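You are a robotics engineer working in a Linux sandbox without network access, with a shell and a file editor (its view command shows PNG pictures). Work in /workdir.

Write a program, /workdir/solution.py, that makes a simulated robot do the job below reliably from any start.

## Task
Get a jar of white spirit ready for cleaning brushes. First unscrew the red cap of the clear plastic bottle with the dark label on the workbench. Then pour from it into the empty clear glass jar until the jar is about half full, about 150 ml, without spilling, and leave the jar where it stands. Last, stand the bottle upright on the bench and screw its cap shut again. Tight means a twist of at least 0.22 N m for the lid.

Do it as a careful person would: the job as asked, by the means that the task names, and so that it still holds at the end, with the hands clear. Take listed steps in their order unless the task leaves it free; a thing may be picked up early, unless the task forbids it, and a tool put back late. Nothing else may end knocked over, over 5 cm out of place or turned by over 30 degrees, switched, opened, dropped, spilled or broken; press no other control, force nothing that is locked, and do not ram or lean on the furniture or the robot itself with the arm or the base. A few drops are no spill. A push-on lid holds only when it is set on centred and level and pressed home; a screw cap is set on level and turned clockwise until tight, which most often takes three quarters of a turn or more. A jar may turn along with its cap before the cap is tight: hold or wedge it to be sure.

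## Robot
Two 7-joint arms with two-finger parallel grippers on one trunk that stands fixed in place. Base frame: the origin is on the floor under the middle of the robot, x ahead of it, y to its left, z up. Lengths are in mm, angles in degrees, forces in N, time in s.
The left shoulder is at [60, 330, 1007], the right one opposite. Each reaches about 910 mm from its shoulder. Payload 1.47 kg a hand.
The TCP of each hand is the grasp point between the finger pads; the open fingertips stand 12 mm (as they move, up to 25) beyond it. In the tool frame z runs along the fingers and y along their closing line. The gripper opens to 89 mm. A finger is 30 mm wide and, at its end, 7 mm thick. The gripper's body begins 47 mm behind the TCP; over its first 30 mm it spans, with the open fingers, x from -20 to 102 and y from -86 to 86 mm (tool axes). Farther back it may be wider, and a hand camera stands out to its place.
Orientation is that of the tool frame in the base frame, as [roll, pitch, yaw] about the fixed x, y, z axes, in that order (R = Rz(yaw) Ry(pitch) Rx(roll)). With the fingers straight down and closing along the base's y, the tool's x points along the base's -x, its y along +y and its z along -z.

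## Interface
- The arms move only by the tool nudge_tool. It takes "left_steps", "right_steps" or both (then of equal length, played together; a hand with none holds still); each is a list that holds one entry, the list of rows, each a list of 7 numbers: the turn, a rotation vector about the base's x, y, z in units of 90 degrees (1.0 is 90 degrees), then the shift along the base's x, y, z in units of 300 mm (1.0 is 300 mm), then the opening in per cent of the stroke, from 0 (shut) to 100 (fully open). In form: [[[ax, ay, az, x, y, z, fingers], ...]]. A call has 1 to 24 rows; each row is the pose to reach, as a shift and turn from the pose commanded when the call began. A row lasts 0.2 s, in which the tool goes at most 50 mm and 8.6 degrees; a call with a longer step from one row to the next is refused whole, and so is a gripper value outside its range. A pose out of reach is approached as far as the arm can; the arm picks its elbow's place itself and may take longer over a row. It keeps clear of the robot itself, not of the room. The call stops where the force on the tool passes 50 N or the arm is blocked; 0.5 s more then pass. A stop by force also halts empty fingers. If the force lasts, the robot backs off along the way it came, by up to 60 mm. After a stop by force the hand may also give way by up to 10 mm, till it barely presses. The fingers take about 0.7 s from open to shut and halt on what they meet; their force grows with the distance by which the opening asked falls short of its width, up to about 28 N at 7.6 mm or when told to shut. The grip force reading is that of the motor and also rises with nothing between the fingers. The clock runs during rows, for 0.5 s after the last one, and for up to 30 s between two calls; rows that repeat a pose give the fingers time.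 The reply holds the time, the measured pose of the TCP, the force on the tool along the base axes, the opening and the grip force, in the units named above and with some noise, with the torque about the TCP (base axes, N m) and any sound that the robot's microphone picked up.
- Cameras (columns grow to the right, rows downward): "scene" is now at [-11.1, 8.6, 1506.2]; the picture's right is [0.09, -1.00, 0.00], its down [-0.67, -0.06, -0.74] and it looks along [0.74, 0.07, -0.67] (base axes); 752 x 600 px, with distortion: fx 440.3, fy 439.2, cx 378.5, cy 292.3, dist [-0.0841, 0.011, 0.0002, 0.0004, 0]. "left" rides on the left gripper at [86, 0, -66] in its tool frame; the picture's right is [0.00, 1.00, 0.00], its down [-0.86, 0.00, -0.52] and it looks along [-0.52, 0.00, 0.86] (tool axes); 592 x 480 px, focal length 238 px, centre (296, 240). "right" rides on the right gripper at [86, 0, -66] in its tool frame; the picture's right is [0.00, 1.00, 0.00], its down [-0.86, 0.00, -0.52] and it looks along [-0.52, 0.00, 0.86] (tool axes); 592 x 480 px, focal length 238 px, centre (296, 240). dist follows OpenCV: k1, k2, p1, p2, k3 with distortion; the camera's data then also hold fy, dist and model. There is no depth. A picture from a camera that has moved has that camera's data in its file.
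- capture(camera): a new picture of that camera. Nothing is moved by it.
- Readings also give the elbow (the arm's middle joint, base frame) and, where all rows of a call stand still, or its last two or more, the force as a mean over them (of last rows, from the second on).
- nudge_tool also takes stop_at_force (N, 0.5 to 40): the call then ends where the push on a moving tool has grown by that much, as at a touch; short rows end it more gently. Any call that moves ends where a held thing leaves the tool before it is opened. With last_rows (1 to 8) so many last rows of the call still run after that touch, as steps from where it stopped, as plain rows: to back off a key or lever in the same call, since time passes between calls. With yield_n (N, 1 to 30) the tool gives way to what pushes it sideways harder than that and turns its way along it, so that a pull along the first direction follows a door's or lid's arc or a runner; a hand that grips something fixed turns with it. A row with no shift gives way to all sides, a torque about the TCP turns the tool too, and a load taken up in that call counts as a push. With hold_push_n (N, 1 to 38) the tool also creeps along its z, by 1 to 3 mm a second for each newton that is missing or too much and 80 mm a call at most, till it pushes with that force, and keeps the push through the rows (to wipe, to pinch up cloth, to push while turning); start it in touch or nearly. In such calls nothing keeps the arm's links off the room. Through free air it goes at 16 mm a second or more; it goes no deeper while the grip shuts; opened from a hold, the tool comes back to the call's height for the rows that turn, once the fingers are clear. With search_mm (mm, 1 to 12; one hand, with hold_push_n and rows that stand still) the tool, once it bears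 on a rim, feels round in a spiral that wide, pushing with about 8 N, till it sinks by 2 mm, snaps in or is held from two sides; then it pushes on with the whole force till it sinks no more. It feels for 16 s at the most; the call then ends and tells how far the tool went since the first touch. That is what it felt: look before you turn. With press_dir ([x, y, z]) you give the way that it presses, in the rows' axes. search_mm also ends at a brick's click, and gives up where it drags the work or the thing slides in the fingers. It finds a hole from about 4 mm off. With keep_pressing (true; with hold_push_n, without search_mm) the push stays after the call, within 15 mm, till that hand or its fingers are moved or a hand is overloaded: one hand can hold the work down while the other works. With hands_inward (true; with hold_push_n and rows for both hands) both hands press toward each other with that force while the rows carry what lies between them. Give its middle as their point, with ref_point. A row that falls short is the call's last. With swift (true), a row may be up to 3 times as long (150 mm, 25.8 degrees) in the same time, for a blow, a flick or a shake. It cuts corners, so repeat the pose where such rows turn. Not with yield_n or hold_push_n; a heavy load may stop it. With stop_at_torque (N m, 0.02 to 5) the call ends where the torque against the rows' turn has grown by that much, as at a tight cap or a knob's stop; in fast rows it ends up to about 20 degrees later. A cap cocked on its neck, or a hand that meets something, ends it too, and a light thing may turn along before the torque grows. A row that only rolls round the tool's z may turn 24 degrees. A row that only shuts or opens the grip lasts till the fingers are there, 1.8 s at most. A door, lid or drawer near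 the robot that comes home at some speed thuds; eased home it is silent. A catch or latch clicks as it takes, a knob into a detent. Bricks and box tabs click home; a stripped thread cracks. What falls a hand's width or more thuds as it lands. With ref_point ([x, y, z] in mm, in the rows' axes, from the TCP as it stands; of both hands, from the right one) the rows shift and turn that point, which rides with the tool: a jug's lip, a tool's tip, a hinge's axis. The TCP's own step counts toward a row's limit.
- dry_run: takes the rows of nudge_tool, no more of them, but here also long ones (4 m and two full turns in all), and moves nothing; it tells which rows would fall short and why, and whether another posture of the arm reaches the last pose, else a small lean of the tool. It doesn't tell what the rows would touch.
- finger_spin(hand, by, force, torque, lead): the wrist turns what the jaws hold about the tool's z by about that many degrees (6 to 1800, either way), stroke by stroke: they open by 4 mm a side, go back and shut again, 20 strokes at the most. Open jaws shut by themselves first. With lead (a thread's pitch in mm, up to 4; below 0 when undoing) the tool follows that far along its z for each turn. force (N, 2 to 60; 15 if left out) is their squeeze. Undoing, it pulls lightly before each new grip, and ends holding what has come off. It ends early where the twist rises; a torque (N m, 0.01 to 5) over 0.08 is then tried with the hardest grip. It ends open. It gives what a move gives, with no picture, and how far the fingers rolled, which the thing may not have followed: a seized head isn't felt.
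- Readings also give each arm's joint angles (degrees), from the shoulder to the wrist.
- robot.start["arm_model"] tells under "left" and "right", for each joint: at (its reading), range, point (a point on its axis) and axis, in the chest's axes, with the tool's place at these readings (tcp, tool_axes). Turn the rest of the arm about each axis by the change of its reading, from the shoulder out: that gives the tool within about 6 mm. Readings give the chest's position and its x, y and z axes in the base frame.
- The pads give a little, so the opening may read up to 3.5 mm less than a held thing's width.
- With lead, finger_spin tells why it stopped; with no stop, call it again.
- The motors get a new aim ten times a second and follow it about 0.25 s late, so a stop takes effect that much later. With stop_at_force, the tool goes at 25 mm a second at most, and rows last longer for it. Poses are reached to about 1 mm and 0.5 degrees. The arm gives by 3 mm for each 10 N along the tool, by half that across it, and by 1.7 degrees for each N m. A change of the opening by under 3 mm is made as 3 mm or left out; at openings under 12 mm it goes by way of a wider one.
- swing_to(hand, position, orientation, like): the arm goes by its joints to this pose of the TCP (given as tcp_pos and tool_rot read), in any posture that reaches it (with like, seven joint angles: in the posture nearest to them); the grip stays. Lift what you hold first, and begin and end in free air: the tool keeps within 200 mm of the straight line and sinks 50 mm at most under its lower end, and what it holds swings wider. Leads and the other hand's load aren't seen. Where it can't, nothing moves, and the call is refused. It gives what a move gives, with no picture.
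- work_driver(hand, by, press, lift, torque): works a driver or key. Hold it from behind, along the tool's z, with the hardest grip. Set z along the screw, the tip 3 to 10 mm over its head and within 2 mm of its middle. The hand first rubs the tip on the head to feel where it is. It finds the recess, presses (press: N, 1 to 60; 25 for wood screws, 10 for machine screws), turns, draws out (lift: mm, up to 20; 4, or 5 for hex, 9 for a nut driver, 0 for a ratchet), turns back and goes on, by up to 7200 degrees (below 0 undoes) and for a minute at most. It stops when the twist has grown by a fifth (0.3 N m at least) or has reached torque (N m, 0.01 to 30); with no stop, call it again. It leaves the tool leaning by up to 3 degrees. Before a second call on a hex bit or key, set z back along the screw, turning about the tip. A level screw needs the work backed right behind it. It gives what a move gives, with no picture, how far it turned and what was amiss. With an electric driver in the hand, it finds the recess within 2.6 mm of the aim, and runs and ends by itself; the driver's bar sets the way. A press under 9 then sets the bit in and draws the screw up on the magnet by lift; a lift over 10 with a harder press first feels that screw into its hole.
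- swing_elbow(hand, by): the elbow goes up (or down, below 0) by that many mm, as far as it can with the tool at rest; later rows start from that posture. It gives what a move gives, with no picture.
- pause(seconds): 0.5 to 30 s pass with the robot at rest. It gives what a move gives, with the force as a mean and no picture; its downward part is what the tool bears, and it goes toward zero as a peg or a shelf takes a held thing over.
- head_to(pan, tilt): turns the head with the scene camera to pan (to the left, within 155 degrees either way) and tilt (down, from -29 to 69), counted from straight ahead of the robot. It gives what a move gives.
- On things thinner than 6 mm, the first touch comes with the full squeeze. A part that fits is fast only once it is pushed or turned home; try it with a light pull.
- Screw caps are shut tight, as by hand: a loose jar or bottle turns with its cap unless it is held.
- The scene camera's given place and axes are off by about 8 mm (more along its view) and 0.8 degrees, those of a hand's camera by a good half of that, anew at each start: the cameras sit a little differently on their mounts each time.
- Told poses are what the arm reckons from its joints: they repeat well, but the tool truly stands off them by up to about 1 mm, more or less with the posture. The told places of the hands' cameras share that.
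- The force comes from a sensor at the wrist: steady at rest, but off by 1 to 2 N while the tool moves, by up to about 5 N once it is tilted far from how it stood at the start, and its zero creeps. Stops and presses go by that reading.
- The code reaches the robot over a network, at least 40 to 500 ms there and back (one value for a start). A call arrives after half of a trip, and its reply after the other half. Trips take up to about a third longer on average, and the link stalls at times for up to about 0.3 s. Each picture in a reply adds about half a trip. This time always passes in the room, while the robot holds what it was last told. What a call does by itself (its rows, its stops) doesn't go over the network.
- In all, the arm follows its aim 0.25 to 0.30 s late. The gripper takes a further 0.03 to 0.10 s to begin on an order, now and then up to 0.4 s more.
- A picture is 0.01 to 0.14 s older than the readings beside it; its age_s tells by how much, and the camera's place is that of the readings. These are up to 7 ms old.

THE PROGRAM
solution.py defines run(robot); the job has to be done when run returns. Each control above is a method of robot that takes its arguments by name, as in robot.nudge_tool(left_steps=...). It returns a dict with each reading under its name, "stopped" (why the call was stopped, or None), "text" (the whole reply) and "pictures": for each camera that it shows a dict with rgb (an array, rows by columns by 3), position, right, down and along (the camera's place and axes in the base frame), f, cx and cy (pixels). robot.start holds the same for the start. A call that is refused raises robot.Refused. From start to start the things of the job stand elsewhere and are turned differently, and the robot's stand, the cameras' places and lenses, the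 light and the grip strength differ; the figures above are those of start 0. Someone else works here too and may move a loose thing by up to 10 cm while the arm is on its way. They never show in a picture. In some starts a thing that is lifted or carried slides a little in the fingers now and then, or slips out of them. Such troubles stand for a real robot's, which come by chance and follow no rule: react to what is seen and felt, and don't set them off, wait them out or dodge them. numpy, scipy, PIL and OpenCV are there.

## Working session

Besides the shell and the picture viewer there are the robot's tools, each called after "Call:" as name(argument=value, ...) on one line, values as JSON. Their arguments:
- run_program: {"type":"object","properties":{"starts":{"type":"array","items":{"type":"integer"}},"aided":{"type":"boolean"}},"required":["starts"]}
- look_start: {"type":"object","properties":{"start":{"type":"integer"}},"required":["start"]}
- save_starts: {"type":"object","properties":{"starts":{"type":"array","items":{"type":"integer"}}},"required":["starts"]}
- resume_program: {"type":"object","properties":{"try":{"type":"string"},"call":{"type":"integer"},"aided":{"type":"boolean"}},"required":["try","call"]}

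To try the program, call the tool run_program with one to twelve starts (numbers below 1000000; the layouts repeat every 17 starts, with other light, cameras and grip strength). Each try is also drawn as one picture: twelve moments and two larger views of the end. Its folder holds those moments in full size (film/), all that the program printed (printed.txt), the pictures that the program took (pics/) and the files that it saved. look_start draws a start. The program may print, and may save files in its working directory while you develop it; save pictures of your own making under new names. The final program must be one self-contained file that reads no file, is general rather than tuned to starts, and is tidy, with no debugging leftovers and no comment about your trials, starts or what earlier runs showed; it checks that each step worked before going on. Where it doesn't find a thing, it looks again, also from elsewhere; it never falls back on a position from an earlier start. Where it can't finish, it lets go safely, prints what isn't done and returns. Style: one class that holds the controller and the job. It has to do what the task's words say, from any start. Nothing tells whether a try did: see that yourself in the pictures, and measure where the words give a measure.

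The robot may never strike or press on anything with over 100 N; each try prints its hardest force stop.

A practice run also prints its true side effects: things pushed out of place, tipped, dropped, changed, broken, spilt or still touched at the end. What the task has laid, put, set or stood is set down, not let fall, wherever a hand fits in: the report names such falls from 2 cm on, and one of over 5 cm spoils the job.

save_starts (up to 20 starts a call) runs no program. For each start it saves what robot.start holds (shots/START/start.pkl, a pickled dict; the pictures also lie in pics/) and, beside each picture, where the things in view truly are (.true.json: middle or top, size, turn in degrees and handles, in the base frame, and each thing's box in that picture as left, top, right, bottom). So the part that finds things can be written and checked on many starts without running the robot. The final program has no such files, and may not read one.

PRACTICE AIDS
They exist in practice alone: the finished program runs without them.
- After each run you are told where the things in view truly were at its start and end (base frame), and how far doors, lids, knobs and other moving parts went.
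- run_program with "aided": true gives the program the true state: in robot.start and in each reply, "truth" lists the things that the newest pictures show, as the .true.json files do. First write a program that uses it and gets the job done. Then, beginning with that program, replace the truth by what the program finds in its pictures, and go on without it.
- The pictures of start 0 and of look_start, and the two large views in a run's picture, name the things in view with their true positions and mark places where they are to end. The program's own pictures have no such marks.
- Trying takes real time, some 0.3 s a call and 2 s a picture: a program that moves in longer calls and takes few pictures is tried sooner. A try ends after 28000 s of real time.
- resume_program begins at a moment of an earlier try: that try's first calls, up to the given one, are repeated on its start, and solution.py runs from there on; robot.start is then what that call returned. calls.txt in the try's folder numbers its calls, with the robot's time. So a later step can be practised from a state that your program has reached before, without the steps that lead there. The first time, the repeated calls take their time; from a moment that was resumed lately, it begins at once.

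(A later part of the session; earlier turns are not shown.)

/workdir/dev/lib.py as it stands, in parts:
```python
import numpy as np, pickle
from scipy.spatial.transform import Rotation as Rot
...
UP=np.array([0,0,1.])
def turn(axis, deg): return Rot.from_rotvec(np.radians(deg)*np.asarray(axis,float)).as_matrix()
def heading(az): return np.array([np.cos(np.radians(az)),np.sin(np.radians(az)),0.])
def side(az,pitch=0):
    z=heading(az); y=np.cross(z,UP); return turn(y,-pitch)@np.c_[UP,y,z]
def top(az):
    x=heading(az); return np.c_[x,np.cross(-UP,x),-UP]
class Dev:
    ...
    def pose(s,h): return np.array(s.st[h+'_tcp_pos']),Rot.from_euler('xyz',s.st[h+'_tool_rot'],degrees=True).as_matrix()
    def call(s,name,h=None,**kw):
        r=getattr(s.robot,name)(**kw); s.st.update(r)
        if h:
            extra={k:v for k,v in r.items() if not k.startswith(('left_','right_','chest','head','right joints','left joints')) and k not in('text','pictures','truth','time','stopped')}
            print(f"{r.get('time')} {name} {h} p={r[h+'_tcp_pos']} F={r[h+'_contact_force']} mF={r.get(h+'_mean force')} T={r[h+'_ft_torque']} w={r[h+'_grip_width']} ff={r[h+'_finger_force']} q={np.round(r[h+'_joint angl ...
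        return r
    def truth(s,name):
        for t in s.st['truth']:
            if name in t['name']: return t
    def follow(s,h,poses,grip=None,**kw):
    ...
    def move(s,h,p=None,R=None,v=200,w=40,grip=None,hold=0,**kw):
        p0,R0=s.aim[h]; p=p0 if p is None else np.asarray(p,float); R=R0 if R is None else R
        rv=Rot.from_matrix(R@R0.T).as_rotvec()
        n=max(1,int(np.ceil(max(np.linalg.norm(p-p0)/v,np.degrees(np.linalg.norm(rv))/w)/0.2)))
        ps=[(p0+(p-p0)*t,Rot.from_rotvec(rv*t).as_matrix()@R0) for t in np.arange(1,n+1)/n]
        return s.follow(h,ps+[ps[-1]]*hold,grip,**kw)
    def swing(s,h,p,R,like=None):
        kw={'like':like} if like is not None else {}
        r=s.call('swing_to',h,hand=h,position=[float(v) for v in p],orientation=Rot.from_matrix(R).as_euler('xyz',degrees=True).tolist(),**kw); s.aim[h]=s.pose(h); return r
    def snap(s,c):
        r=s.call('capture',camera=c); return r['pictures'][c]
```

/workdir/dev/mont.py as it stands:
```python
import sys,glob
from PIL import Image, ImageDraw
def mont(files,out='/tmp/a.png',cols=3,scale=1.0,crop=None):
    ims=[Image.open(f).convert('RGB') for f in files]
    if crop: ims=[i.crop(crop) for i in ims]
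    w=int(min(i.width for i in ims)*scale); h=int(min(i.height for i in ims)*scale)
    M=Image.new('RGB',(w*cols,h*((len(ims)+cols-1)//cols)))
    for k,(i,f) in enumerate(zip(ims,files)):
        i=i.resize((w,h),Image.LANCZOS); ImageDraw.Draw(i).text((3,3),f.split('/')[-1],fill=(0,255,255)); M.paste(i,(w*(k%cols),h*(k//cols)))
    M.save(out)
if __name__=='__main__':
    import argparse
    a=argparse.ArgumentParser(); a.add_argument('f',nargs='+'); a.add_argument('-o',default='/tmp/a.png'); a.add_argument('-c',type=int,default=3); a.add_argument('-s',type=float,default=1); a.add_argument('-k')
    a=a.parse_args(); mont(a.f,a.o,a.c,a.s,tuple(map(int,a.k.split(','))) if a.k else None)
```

View /tmp/a.png

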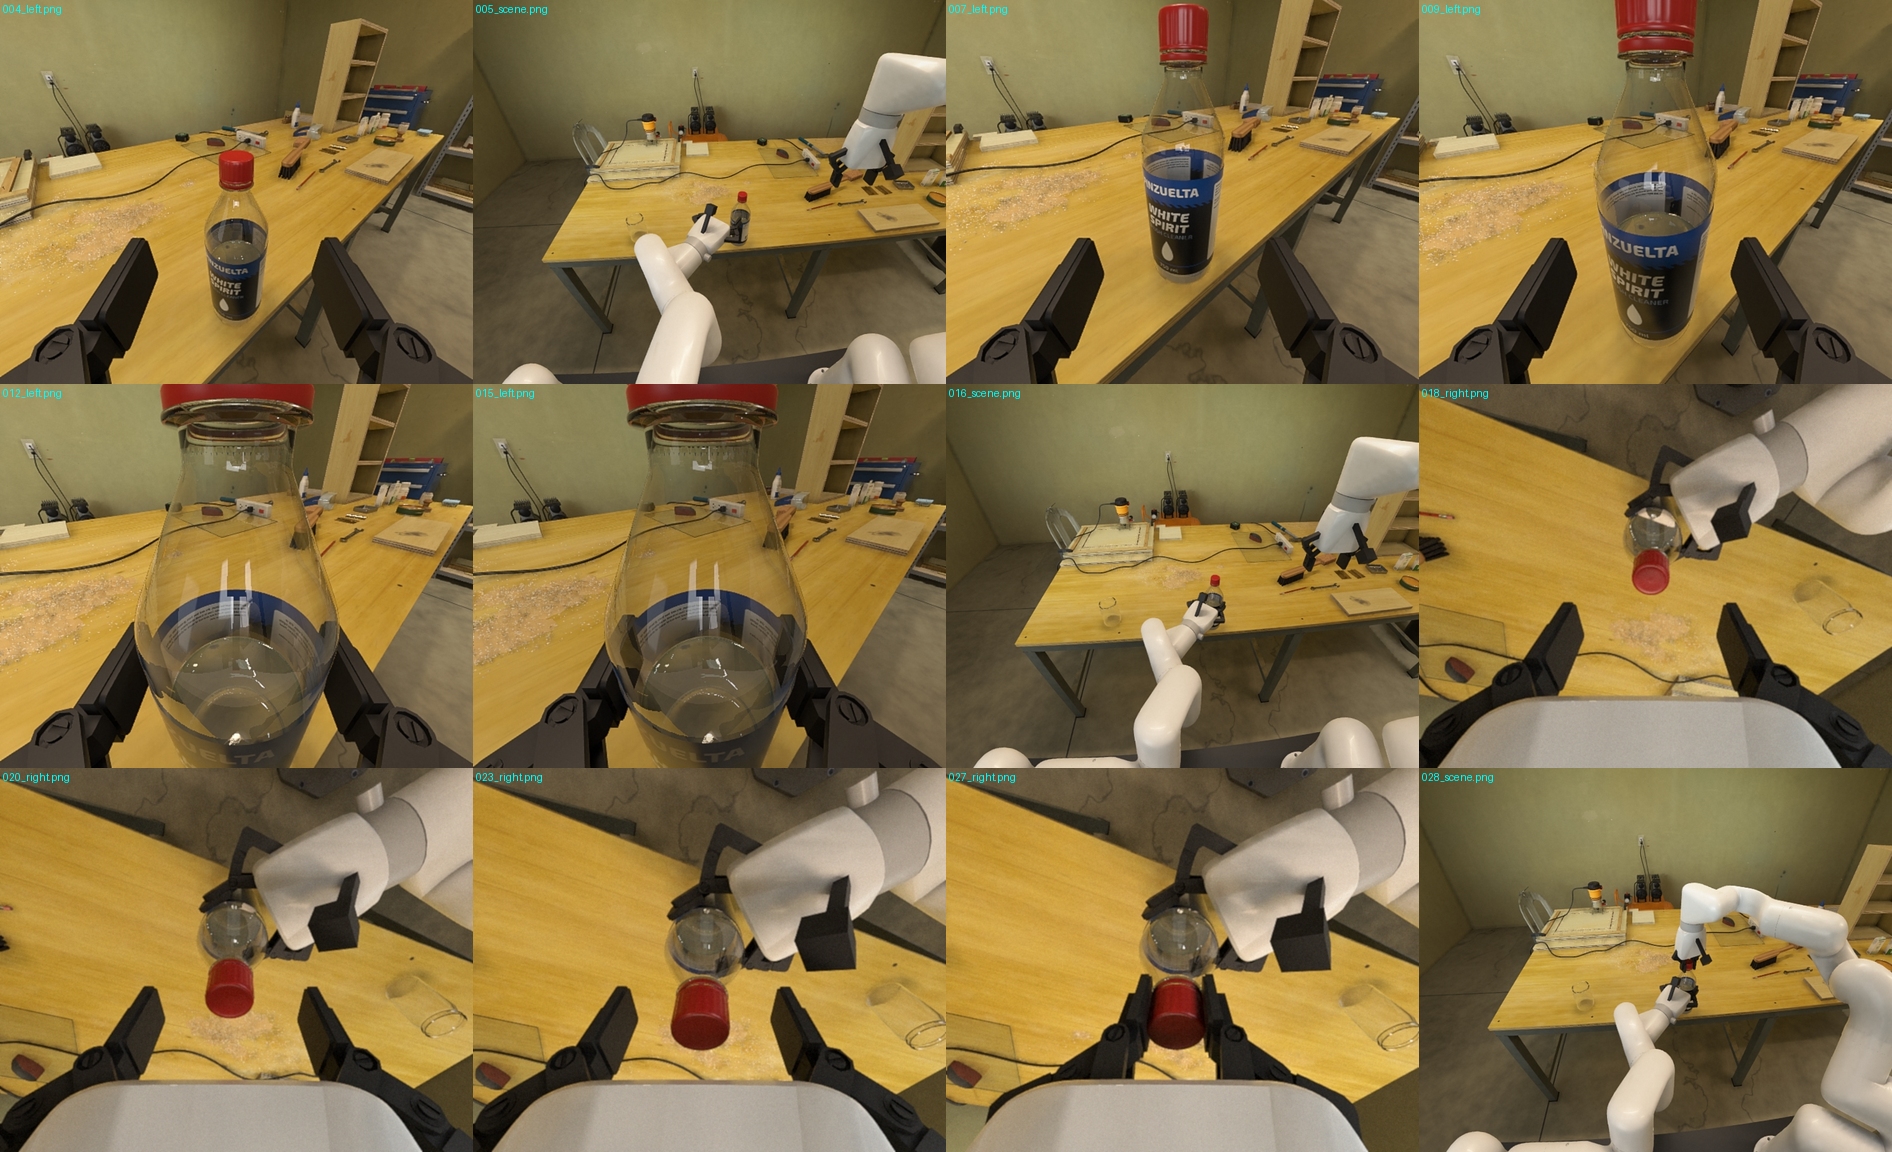

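```bash
cd /workdir; cat > dev/cam.py <<'EOF'
import json,numpy as np,cv2
def load(f):
    p=json.load(open(f.replace('.png','.json'))); p={k:(np.array(v) if isinstance(v,list) else v) for k,v in p.items()}
    p['rgb']=cv2.imread(f)[...,::-1].copy(); return p
def project(p,P):
    C=(np.asarray(P,float)-p['position'])@np.array([p['right'],p['down'],p['along']]).T
    x,y=C[...,0]/C[...,2],C[...,1]/C[...,2]
    if 'dist' in p:
        k1,k2,p1,p2,k3=p['dist']; r=x*x+y*y; g=1+r*(k1+r*(k2+r*k3))
        x,y=x*g+2*p1*x*y+p2*(r+2*x*x),y*g+p1*(r+2*y*y)+2*p2*x*y
    return np.stack([p['cx']+p['f']*x,p['cy']+p.get('fy',p['f'])*y],-1)
def sample(p,P,img=None):
    uv=project(p,P).astype(np.float32); return cv2.remap(p['rgb'] if img is None else img,uv[...,0],uv[...,1],cv2.INTER_CUBIC)
EOF
python3 - <<'EOF'
import sys; sys.path.insert(0,'dev')
from cam import *
T=[]
for f in ['004_left','007_left','009_left']:
    p=load(f'runs/003_start12/pics/{f}.png'); B=np.array([587,-164,780.])
    d=B-p['position']; d[2]=0; d/=np.linalg.norm(d); s=np.cross(d,[0,0,1])
    H,S=np.meshgrid(np.arange(260,-10,-.25),np.arange(-55,55,.25),indexing='ij')
    t=sample(p,B+S[...,None]*s+H[...,None]*np.array([0,0,1])).copy()
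    for h in range(0,260,10):
        cv2.line(t,(0,(260-h)*4),(25,(260-h)*4),(0,255,255),1); cv2.putText(t,str(h),(26,(260-h)*4+4),0,.4,(0,255,255))
    for r in range(-50,51,10): cv2.line(t,((r+55)*4,0),((r+55)*4,15),(0,255,255),1)
    T.append(t)
cv2.imwrite('/tmp/a.png',np.hstack(T)[...,::-1])
EOF
```

```text
(no output)
```

View /tmp/a.png

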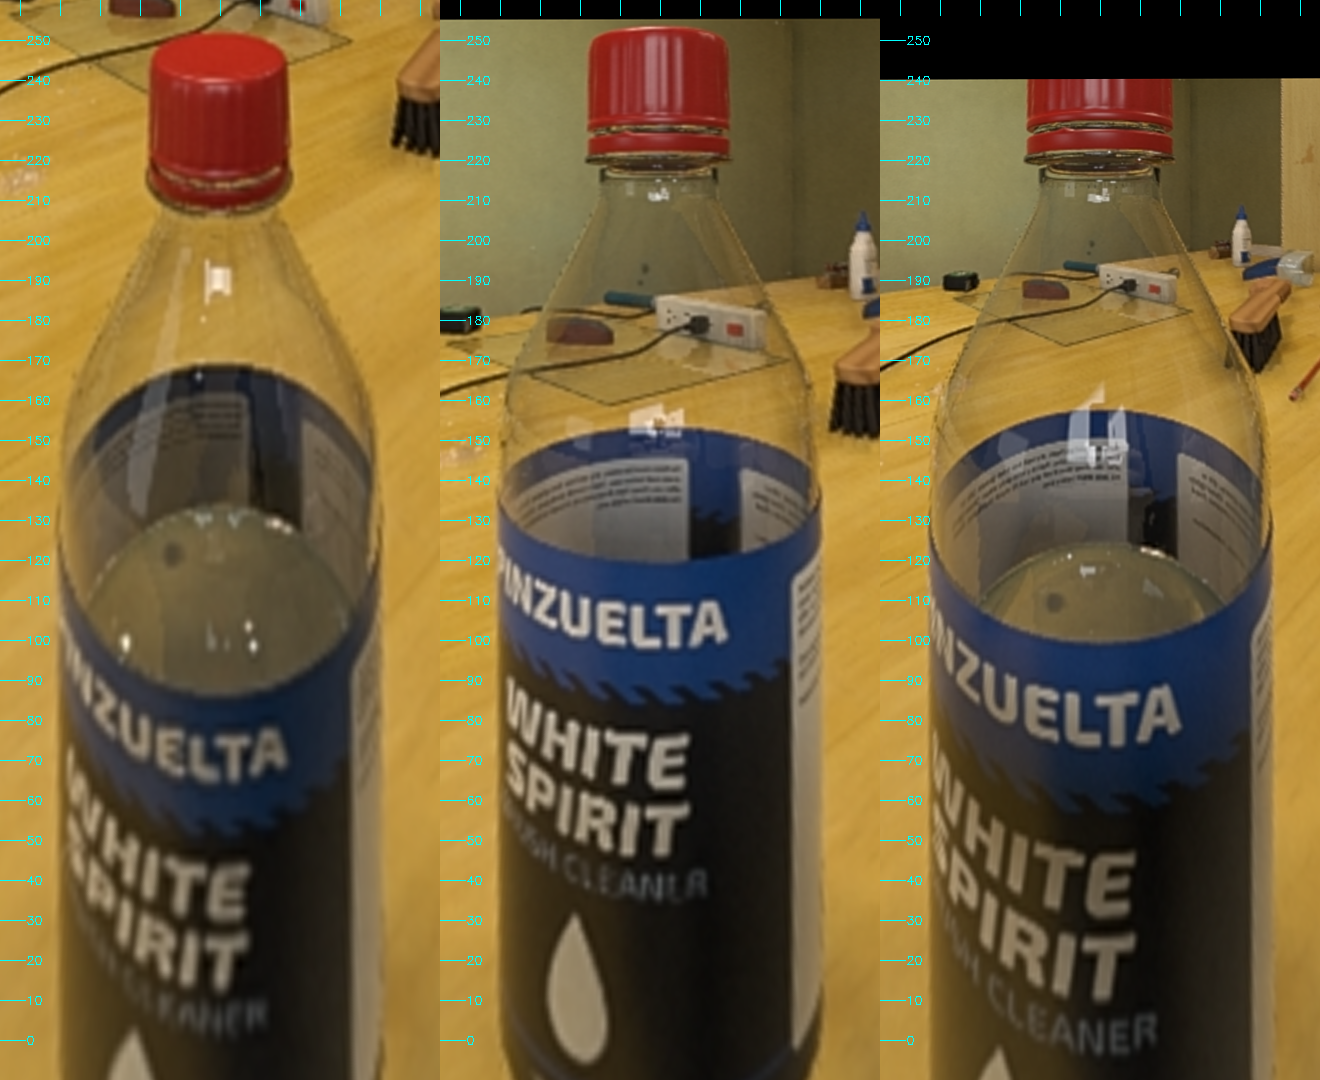

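```bash
cd /workdir; cat > dev/vol.py <<'EOF'
import numpy as np
PROF=np.array([(2,30),(9,37.5),(145,37.5),(160,35.5),(170,32),(180,28),(190,23.5),(200,19),(210,14.5),(215,12.5),(243,11.5)],float)
def held(tilt,prof=PROF):
    h=np.arange(prof[0,0]+.25,243,.5); r=np.interp(h,*prof.T); t=np.radians(tilt)
    # liquid where u (toward the low side) > u0
    u0=prof[-1,1]-(243-h)/np.tan(t); c=np.clip(u0/r,-1,1)
    return (r*r*(np.arccos(c)-c*np.sqrt(1-c*c))).sum()*.5/1000
if __name__=='__main__':
    for t in [1,40,50,60,65,70,72,74,76,78,80,82,84,86,88,90,92,95,100]: print(t,round(held(t)))
EOF
python3 dev/vol.py
cat > dev/e2.py <<'EOF'
def look(az,pitch):
    return turn(np.cross(UP,heading(az)),pitch-90)@top(az+180)
def run(robot):
    d=Dev(robot); d.call('pause','right',seconds=0.5); d.aim={h:d.pose(h) for h in ('left','right')}; d.grip={'left':0,'right':0}
    J=np.array([641,259,888.])
    p,R=d.aim['right']; d.move('right',p+UP*40,v=60); d.snap('right'); d.snap('left')
    d.move('right',[480,-200,1200],top(225)); 
    d.call('pause','left',seconds=2)
    p,R=d.aim['left']; d.move('left',p+UP*15,v=60)
    for i in range(3): d.call('pause','left',seconds=1)
    d.move('left',p+UP*140); 
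    az=5; R0=side(az); z=heading(az); out=heading(az-90)
    d.move('left',J-out*150+UP*157,R0,v=150)
    d.call('pause','left',seconds=2)
    d.move('right',[555,160,1010],look(50,45)); d.snap('right'); d.snap('scene')
    lip=np.array([118,12,0.])
    def at(t):
        R=turn(z,t)@R0; h=np.interp(t,[0,40,60,75,90],[274,120,55,25,15]); back=np.interp(t,[0,40,60,75],[138,50,15,10])
        return J-out*back+UP*h-R@lip,R
    print(R0@lip, out)
    d.follow('left',[at(t) for t in np.arange(4,61,4)])
    for i in range(2): d.call('pause','left',seconds=1)
    d.snap('right')
    d.follow('left',[at(t) for t in np.arange(62,73,2)])
    r=d.call('pause','left',seconds=1); f0=r['left_mean force'][2]; d.snap('right'); d.snap('scene'); d.snap('left')
    for t in np.arange(73,92,1.):
        d.follow('left',[at(t)]*4); print('tilt',t)
        r=d.call('pause','left',seconds=0.5); d.snap('right')
        if r['left_mean force'][2]-f0>1.15: break
    d.follow('left',[at(x) for x in np.linspace(t,72,5)[1:]])
    for i in range(2): d.call('pause','left',seconds=1)
    d.snap('right'); d.snap('scene'); d.snap('left'); print(d.st['truth'])
    d.follow('left',[at(t) for t in np.arange(68,59,-4)])
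    for i in range(2): d.call('pause','left',seconds=1)
    d.follow('left',[at(t) for t in np.arange(56,-1,-4)])
    for i in range(2): d.call('pause','left',seconds=1)
    d.snap('right'); d.snap('scene'); d.snap('left')
EOF
cat dev/lib.py dev/e2.py > solution.py
```

```text
1 812
40 808
50 806
60 800
65 786
70 756
72 738
74 715
76 684
78 642
80 586
82 521
84 451
86 379
88 307
90 237
92 171
95 86
100 15
```

Call:
resume_program(try="runs/003_start12", call=25, aided=true)

```text
start 12: the program ran to its end; ended at 202 s after 97 calls; force stops 0; side effects: white spirit is still touched; white spirit/cap is still touched; picture: runs/004_start12/film.png
truly, at the start (base frame, mm): white spirit bottle middle [587.0, -164.0, 901.0], turned -155.0 degrees; brush jar middle [641.0, 259.0, 834.0], turned -128.0 degrees; lid middle [587.0, -164.0, 1015.0], turned -155.0 degrees
truly, at the end (base frame, mm): white spirit bottle middle [625.0, 409.0, 1034.0], turned -100.0 degrees; brush jar middle [641.0, 259.0, 834.0], turned -128.0 degrees; lid middle [553.0, 160.0, 1014.0], turned -127.0 degrees
2]  
175.4 nudge_tool left p=[630.1, 386.8, 915.4] F=[-0.3, -0.1, -2.5] mF=[-0.12, -0.24, -2.41] T=[-0.1, 0.07, 0.01] w=73.3 ff=27.8 q=[59, 102, -78, 139, 17, -76, 1]  
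tilt 90.0
176.7 pause left p=[630.1, 386.7, 915.3] F=[0.1, -0.1, -2.2] mF=[-0.17, -0.22, -2.27] T=[-0.1, 0.1, 0.01] w=73.3 ff=27.4 q=[59, 102, -78, 139, 17, -76, 1]  
178.9 nudge_tool left p=[630.0, 386.3, 916.8] F=[-0.4, 0.2, -2.0] mF=[-0.27, -0.2, -2.04] T=[-0.09, 0.13, -0.04] w=73.3 ff=27.1 q=[59, 102, -78, 139, 17, -76, 1]  
tilt 91.0
180.2 pause left p=[630.1, 386.4, 917.3] F=[-0.3, -0.5, -2.0] mF=[-0.23, -0.24, -2.01] T=[-0.08, 0.1, 0.06] w=73.3 ff=28.0 q=[59, 102, -78, 139, 16, -76, 1]  
182.4 nudge_tool left p=[629.8, 385.4, 894.2] F=[-0.4, -0.2, -2.0] mF=None T=[-0.14, 0.08, 0.01] w=73.3 ff=28.1 q=[56, 96, -71, 137, 20, -78, 9]  
184.2 pause left p=[629.9, 385.5, 894.1] F=[-0.3, -0.3, -2.0] mF=[-0.24, -0.16, -1.94] T=[-0.15, 0.07, 0.04] w=73.3 ff=28.2 q=[56, 96, -71, 137, 20, -78, 9]  
186.1 pause left p=[629.9, 385.5, 894.1] F=[-0.3, -0.2, -1.9] mF=[-0.26, -0.19, -1.92] T=[-0.15, 0.09, 0.02] w=73.3 ff=27.5 q=[56, 96, -71, 137, 20, -78, 9]  
[{'name': 'white spirit bottle', 'centre': [628.0, 391.0, 893.0], 'size': [76.0, 76.0, 243.0], 'yaw': -131.0, 'tilt': 72, 'foot_top_z': [810.0, 975.0]}, {'name': 'brush jar', 'centre': [641.0, 259.0, 834.0], 'size': [74.0, 74.0, 108.0], 'yaw': -128.0, 'tilt': 0, 'foot_top_z': [780.0, 888.0]}, {'name': 'lid', 'centre': [553.0, 160.0, 1014.0], 'size': [35.0, 35.0, 22.0], 'yaw': -127.0, 'tilt': 45, 'foot_top_z': [994.0, 1034.0]}]
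189.1 nudge_tool left p=[629.8, 382.2, 895.1] F=[-0.4, -0.1, -1.8] mF=None T=[-0.15, 0.11, 0.01] w=73.3 ff=27.9 q=[55, 90, -68, 136, 19, -79, 15]  
190.9 pause left p=[630.2, 381.8, 894.8] F=[-0.2, -0.3, -2.2] mF=[-0.3, -0.23, -1.95] T=[-0.15, 0.05, 0.04] w=73.3 ff=27.5 q=[55, 91, -68, 136, 19, -79, 15]  
192.7 pause left p=[630.2, 381.9, 894.8] F=[-0.2, -0.2, -2.0] mF=[-0.31, -0.21, -1.97] T=[-0.15, 0.09, 0.01] w=73.3 ff=27.7 q=[55, 91, -68, 136, 19, -79, 15]  
196.6 nudge_tool left p=[627.7, 408.4, 1044.2] F=[0.1, -0.4, -1.4] mF=None T=[-0.03, 0.18, 0.05] w=72.9 ff=25.9 q=[51, 51, -77, 141, -9, -77, 52]  
198.4 pause left p=[627.9, 408.4, 1044.0] F=[-0.5, -0.1, -1.8] mF=[-0.2, -0.17, -1.9] T=[-0.02, 0.13, -0.01] w=72.9 ff=26.0 q=[51, 51, -77, 141, -9, -77, 51]  
200.2 pause left p=[627.9, 408.4, 1044.0] F=[0.0, 0.0, -1.9] mF=[-0.22, -0.19, -1.87] T=[-0.03, 0.12, -0.02] w=72.9 ff=26.4 q=[51, 51, -77, 141, -9, -77, 51]
```

```bash
cd /workdir; sed -e 's/ p=\[[^]]*\]//; s/ F=\[[^]]*\]//; s/ff=.*q=/q=/; s/nudge_tool/n/' runs/004_start12/printed.txt | cut -c1-140 | grep -v '^\[{' | paste - - | head -42 | tr -s ' '; ls runs/004_start12/pics/*.png | xargs -n1 basename | tr '\n' ' '; python3 dev/mont.py $(ls runs/004_start12/pics/*right.png | tail -16) -c 4 -s 1.6 -k 120,30,420,280
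```

```text
73.2 pause right mF=[0.09, -0.1, -0.2] T=[0.02, -0.01, 0.0] w=33.9 q=[141, -54, -84, 85, -55, 98, -161] 	74.8 n right mF=None T=[0.06, 0.03, -0.01] w=33.9 q=[144, -52, -84, 78, -53, 102, -163] 
77.7 n right mF=None T=[0.05, -0.03, -0.01] w=33.9 q=[132, -45, -62, 76, -45, 119, -174] 	80.6 pause left mF=[-0.17, 0.12, 0.3] T=[-0.06, 0.06, 0.04] w=74.9 q=[90, 92, -73, 104, 17, -57, 71] 
81.8 n left mF=None T=[-0.01, 0.11, 0.07] w=74.9 q=[91, 90, -74, 106, 15, -57, 71] 	83.7 pause left mF=[-0.3, -0.2, -3.08] T=[-0.03, 0.09, 0.05] w=74.9 q=[91, 90, -74, 106, 15, -57, 71] 
85.5 pause left mF=[-0.3, -0.21, -3.08] T=[-0.03, 0.1, 0.06] w=74.9 q=[91, 90, -74, 106, 15, -57, 71] 	87.3 pause left mF=[-0.3, -0.2, -3.04] T=[-0.02, 0.11, 0.06] w=74.9 q=[91, 90, -74, 106, 15, -57, 71] 
89.1 n left mF=None T=[-0.01, 0.11, 0.05] w=74.9 q=[93, 74, -82, 109, -4, -55, 75] 	94.0 n left mF=None T=[-0.03, 0.13, 0.03] w=74.5 q=[54, 70, -88, 140, -8, -79, 74] 
96.8 pause left mF=[-0.11, -0.22, -3.04] T=[-0.03, 0.13, 0.04] w=74.5 q=[54, 70, -88, 140, -8, -79, 74] 	99.9 n right mF=None T=[0.02, 0.06, 0.05] w=33.5 q=[162, -61, -92, 99, -90, 46, -139] 
[ 1.05 -11.95 118. ] [ 0.09 -1. 0. ]	104.8 n left mF=None T=[-0.21, 0.08, 0.02] w=73.3 q=[60, 103, -74, 137, 21, -75, 29] 
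106.6 pause left mF=[-0.05, -0.13, -3.16] T=[-0.2, 0.06, 0.02] w=73.3 q=[60, 103, -74, 138, 21, -75, 29] 	108.4 pause left mF=[-0.06, -0.13, -3.17] T=[-0.21, 0.09, 0.01] w=73.3 q=[60, 103, -74, 138, 21, -75, 29] 
111.0 n left mF=None T=[-0.22, 0.07, 0.01] w=73.3 q=[58, 102, -73, 137, 21, -76, 15] 	112.8 pause left mF=[-0.15, -0.21, -3.11] T=[-0.21, 0.08, 0.03] w=73.3 q=[58, 102, -73, 137, 21, -76, 15] 
116.0 n left mF=[-0.16, -0.35, -3.24] T=[-0.21, 0.12, 0.07] w=73.3 q=[58, 102, -73, 137, 20, -76, 15] 	tilt 73.0
117.3 pause left mF=[-0.13, -0.33, -3.14] T=[-0.2, 0.07, 0.05] w=73.3 q=[58, 102, -73, 137, 20, -76, 15] 	119.5 n left mF=[-0.2, -0.22, -3.16] T=[-0.2, 0.1, 0.04] w=73.3 q=[59, 102, -73, 137, 21, -76, 14] 
tilt 74.0	120.8 pause left mF=[-0.17, -0.21, -3.16] T=[-0.19, 0.07, 0.01] w=73.3 q=[59, 102, -73, 137, 21, -76, 14] 
123.0 n left mF=[-0.2, -0.21, -3.17] T=[-0.19, 0.1, 0.02] w=73.3 q=[59, 103, -74, 137, 21, -76, 13] 	tilt 75.0
124.3 pause left mF=[-0.23, -0.25, -3.13] T=[-0.19, 0.09, 0.02] w=73.3 q=[59, 103, -74, 137, 21, -76, 13] 	126.5 n left mF=[-0.1, -0.25, -3.08] T=[-0.19, 0.07, -0.01] w=73.3 q=[59, 103, -74, 137, 21, -75, 13] 
tilt 76.0	127.8 pause left mF=[-0.1, -0.24, -3.06] T=[-0.19, 0.11, 0.06] w=73.3 q=[59, 103, -74, 137, 21, -75, 13] 
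130.0 n left mF=[-0.12, -0.3, -3.2] T=[-0.19, 0.11, 0.06] w=73.3 q=[59, 103, -74, 137, 21, -75, 12] 	tilt 77.0
131.3 pause left mF=[-0.14, -0.34, -3.21] T=[-0.18, 0.08, 0.02] w=73.3 q=[59, 103, -74, 137, 21, -75, 12] 	133.4 n left mF=[-0.19, -0.04, -3.17] T=[-0.18, 0.1, 0.0] w=73.3 q=[58, 102, -74, 137, 20, -76, 10] 
tilt 78.0	134.8 pause left mF=[-0.27, -0.06, -3.17] T=[-0.18, 0.1, -0.02] w=73.3 q=[58, 102, -74, 137, 20, -76, 10] 
136.9 n left mF=[-0.1, -0.25, -3.19] T=[-0.18, 0.11, 0.01] w=73.3 q=[59, 102, -74, 138, 20, -76, 10] 	tilt 79.0
138.3 pause left mF=[-0.1, -0.28, -3.18] T=[-0.18, 0.09, 0.03] w=73.3 q=[59, 102, -74, 138, 20, -76, 10] 	140.4 n left mF=[-0.18, -0.14, -3.09] T=[-0.18, 0.11, 0.01] w=73.3 q=[59, 102, -75, 138, 19, -76, 9] 
tilt 80.0	141.8 pause left mF=[-0.14, -0.16, -3.06] T=[-0.18, 0.13, 0.04] w=73.3 q=[59, 102, -75, 138, 19, -76, 9] 
143.9 n left mF=[-0.08, -0.14, -3.16] T=[-0.17, 0.09, 0.01] w=73.3 q=[59, 103, -75, 138, 20, -76, 9] 	tilt 81.0
145.3 pause left mF=[-0.15, -0.17, -3.23] T=[-0.17, 0.07, 0.02] w=73.3 q=[59, 103, -75, 138, 20, -76, 9] 	147.4 n left mF=[-0.28, -0.23, -3.17] T=[-0.17, 0.1, 0.03] w=73.3 q=[59, 103, -76, 138, 19, -76, 8] 
tilt 82.0	148.8 pause left mF=[-0.35, -0.2, -3.08] T=[-0.17, 0.06, 0.0] w=73.3 q=[59, 103, -76, 138, 19, -76, 8] 
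150.9 n left mF=[-0.24, -0.25, -3.08] T=[-0.16, 0.09, 0.04] w=73.3 q=[59, 103, -76, 138, 19, -76, 8] 	tilt 83.0
152.3 pause left mF=[-0.26, -0.23, -3.0] T=[-0.16, 0.08, 0.02] w=73.3 q=[59, 103, -76, 138, 19, -76, 8] 	154.4 n left mF=[-0.23, -0.16, -3.08] T=[-0.16, 0.07, 0.02] w=73.3 q=[58, 102, -76, 138, 19, -76, 5] 
tilt 84.0	155.8 pause left mF=[-0.19, -0.15, -3.1] T=[-0.16, 0.11, 0.0] w=73.3 q=[58, 102, -76, 138, 19, -76, 5] 
157.9 n left mF=[-0.16, -0.18, -3.16] T=[-0.15, 0.07, 0.0] w=73.3 q=[59, 102, -76, 138, 18, -76, 5] 	tilt 85.0
159.3 pause left mF=[-0.16, -0.17, -3.22] T=[-0.15, 0.08, 0.0] w=73.3 q=[59, 102, -76, 138, 18, -76, 5] 	161.4 n left mF=[-0.3, -0.14, -2.96] T=[-0.15, 0.1, 0.02] w=73.3 q=[59, 102, -76, 138, 18, -76, 4] 
tilt 86.0	162.8 pause left mF=[-0.33, -0.22, -3.03] T=[-0.14, 0.1, 0.02] w=73.3 q=[59, 102, -76, 138, 18, -76, 4] 
164.9 n left mF=[-0.18, -0.26, -3.02] T=[-0.14, 0.1, 0.04] w=73.3 q=[59, 103, -77, 138, 18, -76, 4] 	tilt 87.0
166.2 pause left mF=[-0.17, -0.28, -2.91] T=[-0.14, 0.09, 0.02] w=73.3 q=[59, 103, -77, 138, 18, -76, 4] 	168.4 n left mF=[-0.26, -0.2, -2.76] T=[-0.12, 0.08, 0.01] w=73.3 q=[59, 103, -77, 138, 18, -76, 3] 
tilt 88.0	169.8 pause left mF=[-0.22, -0.2, -2.74] T=[-0.12, 0.09, 0.03] w=73.3 q=[59, 103, -77, 138, 18, -76, 3] 
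171.9 n left mF=[-0.15, -0.28, -2.55] T=[-0.12, 0.1, 0.03] w=73.3 q=[59, 102, -77, 138, 18, -76, 2] 	tilt 89.0
173.2 pause left mF=[-0.11, -0.26, -2.42] T=[-0.12, 0.11, 0.05] w=73.3 q=[59, 102, -77, 138, 18, -76, 2] 	175.4 n left mF=[-0.12, -0.24, -2.41] T=[-0.1, 0.07, 0.01] w=73.3 q=[59, 102, -78, 139, 17, -76, 1] 
tilt 90.0	176.7 pause left mF=[-0.17, -0.22, -2.27] T=[-0.1, 0.1, 0.01] w=73.3 q=[59, 102, -78, 139, 17, -76, 1] 
178.9 n left mF=[-0.27, -0.2, -2.04] T=[-0.09, 0.13, -0.04] w=73.3 q=[59, 102, -78, 139, 17, -76, 1] 	tilt 91.0
180.2 pause left mF=[-0.23, -0.24, -2.01] T=[-0.08, 0.1, 0.06] w=73.3 q=[59, 102, -78, 139, 16, -76, 1] 	182.4 n left mF=None T=[-0.14, 0.08, 0.01] w=73.3 q=[56, 96, -71, 137, 20, -78, 9] 
184.2 pause left mF=[-0.24, -0.16, -1.94] T=[-0.15, 0.07, 0.04] w=73.3 q=[56, 96, -71, 137, 20, -78, 9] 	186.1 pause left mF=[-0.26, -0.19, -1.92] T=[-0.15, 0.09, 0.02] w=73.3 q=[56, 96, -71, 137, 20, -78, 9] 
189.1 n left mF=None T=[-0.15, 0.11, 0.01] w=73.3 q=[55, 90, -68, 136, 19, -79, 15] 	190.9 pause left mF=[-0.3, -0.23, -1.95] T=[-0.15, 0.05, 0.04] w=73.3 q=[55, 91, -68, 136, 19, -79, 15] 
192.7 pause left mF=[-0.31, -0.21, -1.97] T=[-0.15, 0.09, 0.01] w=73.3 q=[55, 91, -68, 136, 19, -79, 15] 	196.6 n left mF=None T=[-0.03, 0.18, 0.05] w=72.9 q=[51, 51, -77, 141, -9, -77, 52] 
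198.4 pause left mF=[-0.2, -0.17, -1.9] T=[-0.02, 0.13, -0.01] w=72.9 q=[51, 51, -77, 141, -9, -77, 51] 	200.2 pause left mF=[-0.22, -0.19, -1.87] T=[-0.03, 0.12, -0.02] w=72.9 q=[51, 51, -77, 141, -9, -77, 51] 
034_right.png 035_left.png 050_right.png 051_scene.png 056_right.png 060_right.png 061_scene.png 062_left.png 065_right.png 069_right.png 072_right.png 076_right.png 079_right.png 083_right.png 086_right.png 089_right.png 093_right.png 096_right.png 100_right.png 103_right.png 107_right.png 110_right.png 113_right.png 117_right.png 120_right.png 123_right.png 127_right.png 131_right.png 132_scene.png 133_left.png 141_right.png 142_scene.png 143_left.png 
```

View /tmp/a.png

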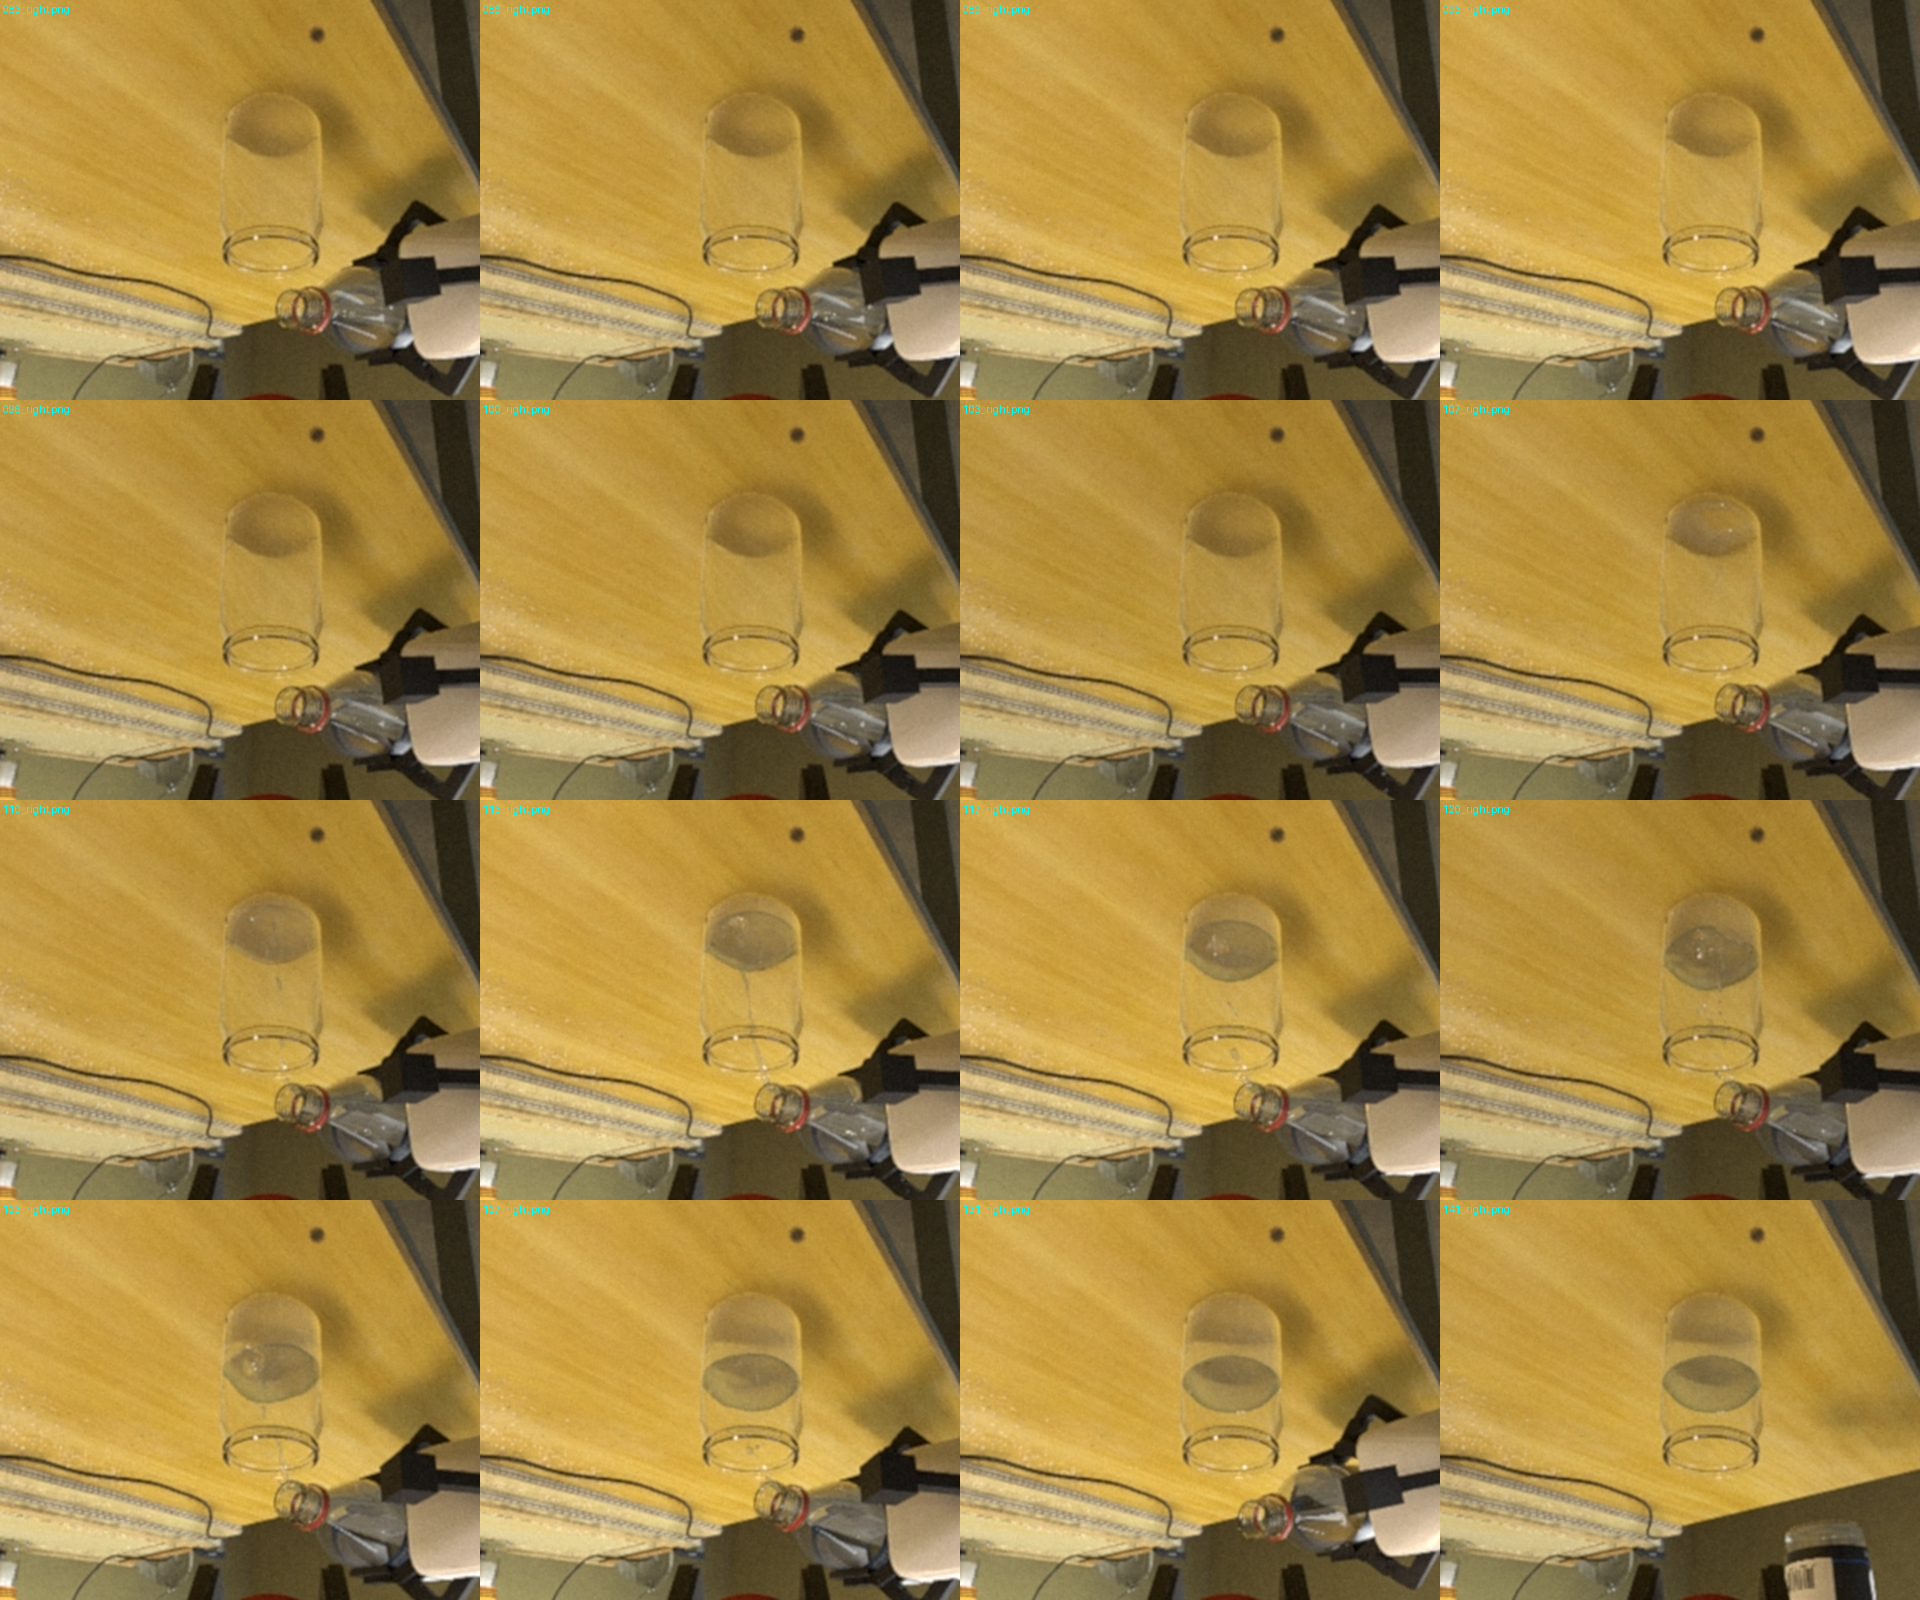

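```bash
cd /workdir; ls -l --time-style=full-iso runs/004_start12/pics/*.png | awk '{print $7,$9}' | sed 's/\.[0-9]* .*\// /' | tr '\n' ';'; python3 - <<'EOF'
import sys; sys.path.insert(0,'dev')
from cam import *
T=[]
for f in ['056_right','141_right','142_scene']:
    p=load(f'runs/004_start12/pics/{f}.png'); B=np.array([641,259,780.])
    d=B-p['position']; d[2]=0; d/=np.linalg.norm(d); s=np.cross(d,[0,0,1])
    H,S=np.meshgrid(np.arange(150,-50,-.2),np.arange(-55,55,.2),indexing='ij')
    t=sample(p,B+S[...,None]*s+H[...,None]*np.array([0,0,1])).copy()
    for h in range(0,150,10):
        cv2.line(t,(0,(150-h)*5),(25,(150-h)*5),(0,255,255),1); cv2.putText(t,str(h),(26,(150-h)*5+4),0,.4,(0,255,255))
    for r in range(-50,51,10): cv2.line(t,((r+55)*5,0),((r+55)*5,15),(0,255,255),1)
    T.append(t); print(p['position']-B)
cv2.imwrite('/tmp/a.png',np.hstack(T)[...,::-1])
EOF
```

```text
00:00:00 034_right.png;00:00:00 035_left.png;00:00:00 050_right.png;00:00:00 051_scene.png;00:00:00 056_right.png;00:00:00 060_right.png;00:00:00 061_scene.png;00:00:00 062_left.png;00:00:00 065_right.png;00:00:00 069_right.png;00:00:00 072_right.png;00:00:00 076_right.png;00:00:00 079_right.png;00:00:00 083_right.png;00:00:00 086_right.png;00:00:00 089_right.png;00:00:00 093_right.png;00:00:00 096_right.png;00:00:00 100_right.png;00:00:00 103_right.png;00:00:00 107_right.png;00:00:00 110_right.png;00:00:00 113_right.png;00:00:00 117_right.png;00:00:00 120_right.png;00:00:00 123_right.png;00:00:00 127_right.png;00:00:00 131_right.png;00:00:00 132_scene.png;00:00:00 133_left.png;00:00:00 141_right.png;00:00:00 142_scene.png;00:00:00 143_left.png;[-155.  -180.4  215.2]
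[-155.  -180.4  215.2]
[-648.2 -267.2  733.9]
```

View /tmp/a.png

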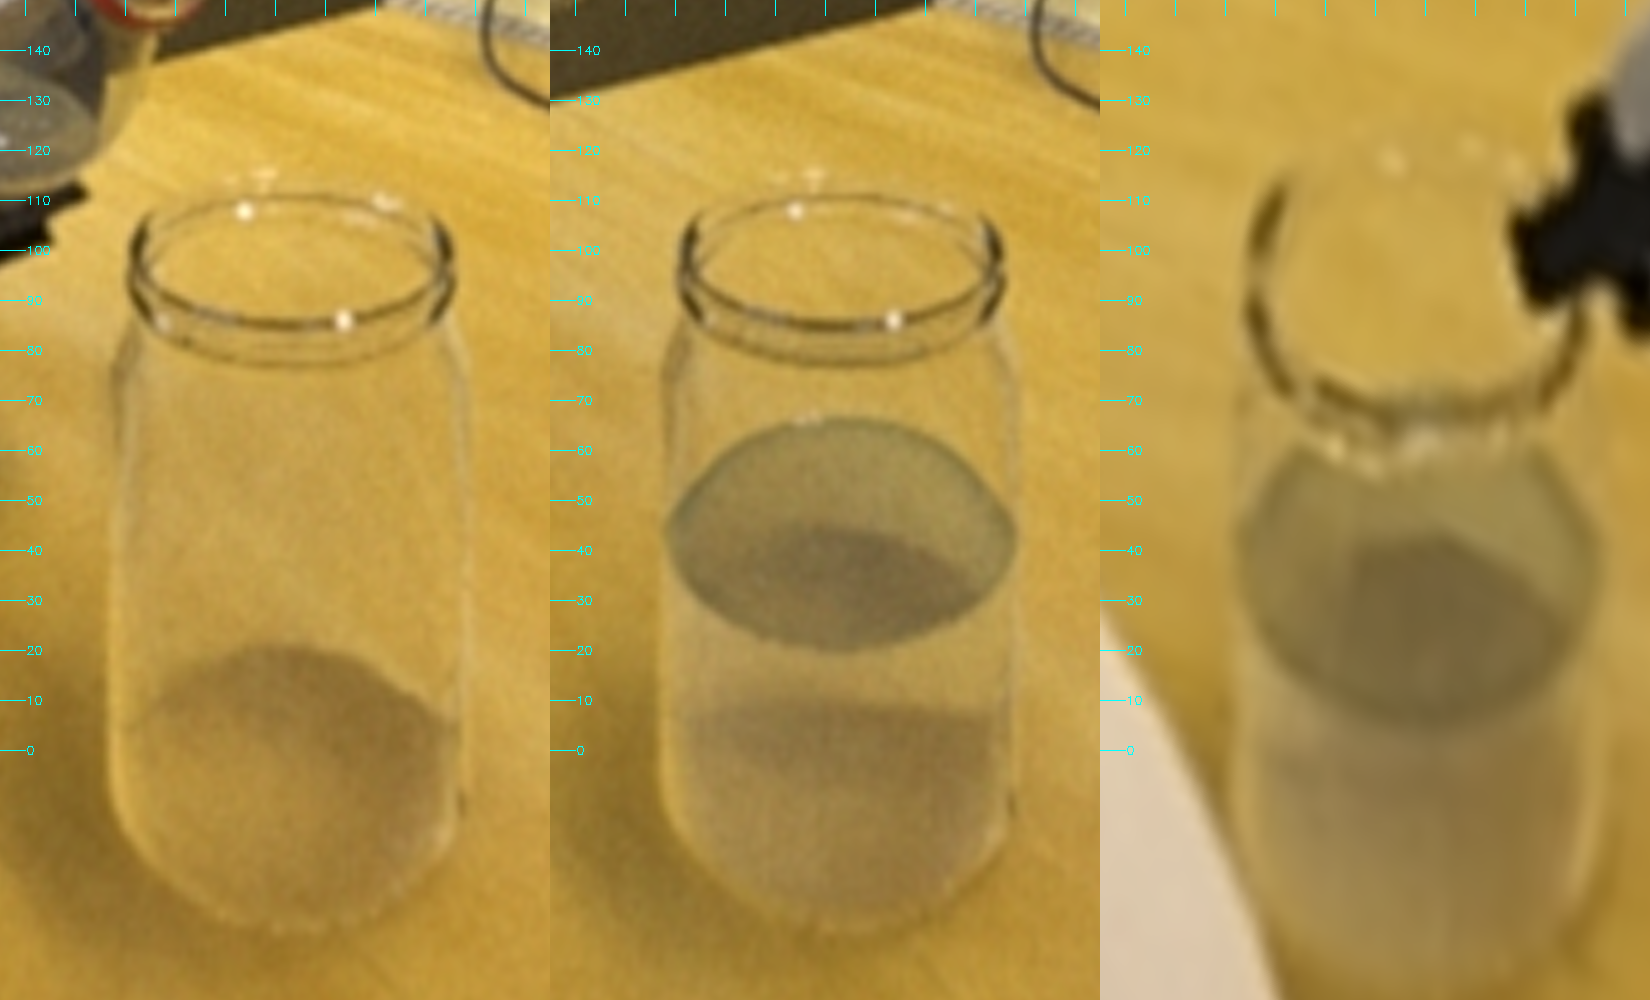

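```bash
cd /workdir; python3 - <<'EOF'
s=open('dev/lib.py').read()
s=s.replace("import numpy as np, pickle","import numpy as np, pickle, time, warnings\nwarnings.simplefilter('ignore')")
s=s.replace("r=getattr(s.robot,name)(**kw); s.st.update(r)","t0=time.time(); r=getattr(s.robot,name)(**kw); dt=r.get('time',s.st.get('time',0))-s.st.get('time',0); s.st.update(r); print(f'[{time.time()-t0:.1f}/{dt:.1f}]',end=' ')")
open('dev/lib.py','w').write(s)
EOF
cat > dev/e3.py <<'EOF'
def run(robot):
    d=Dev(robot); d.call('pause','right',seconds=0.5); d.aim={h:d.pose(h) for h in ('left','right')}; d.grip={'left':0,'right':0}
    p,R=d.aim['right']; d.move('right',p+UP*40,v=60); d.snap('right')
    pl,Rl=d.aim['left']; d.move('left',pl+UP*15,v=60); d.call('pause','left',seconds=2); d.move('left',pl,v=60); d.call('pause','left',seconds=2)
    d.move('right',p+UP*15+[2,0,0],v=60); d.snap('right'); print(d.truth('lid'))
    d.move('right',p-UP*12+[2,0,0],v=20,stop_at_force=3); d.snap('right'); print(d.truth('lid'))
    r=d.call('finger_spin','right',hand='right',by=720,force=30,lead=3,torque=0.35); d.snap('right'); d.snap('left'); print(d.st['truth'])
    d.aim['right']=d.pose('right'); d.move('right',grip=100,hold=3); d.move('right',d.aim['right'][0]+UP*80); 
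    d.move('left',grip=100,hold=3); d.move('left',pl-Rl[:,2]*100); d.snap('left'); print(d.st['truth'])
EOF
cat dev/lib.py dev/e3.py > solution.py
```

```text
(no output)
```

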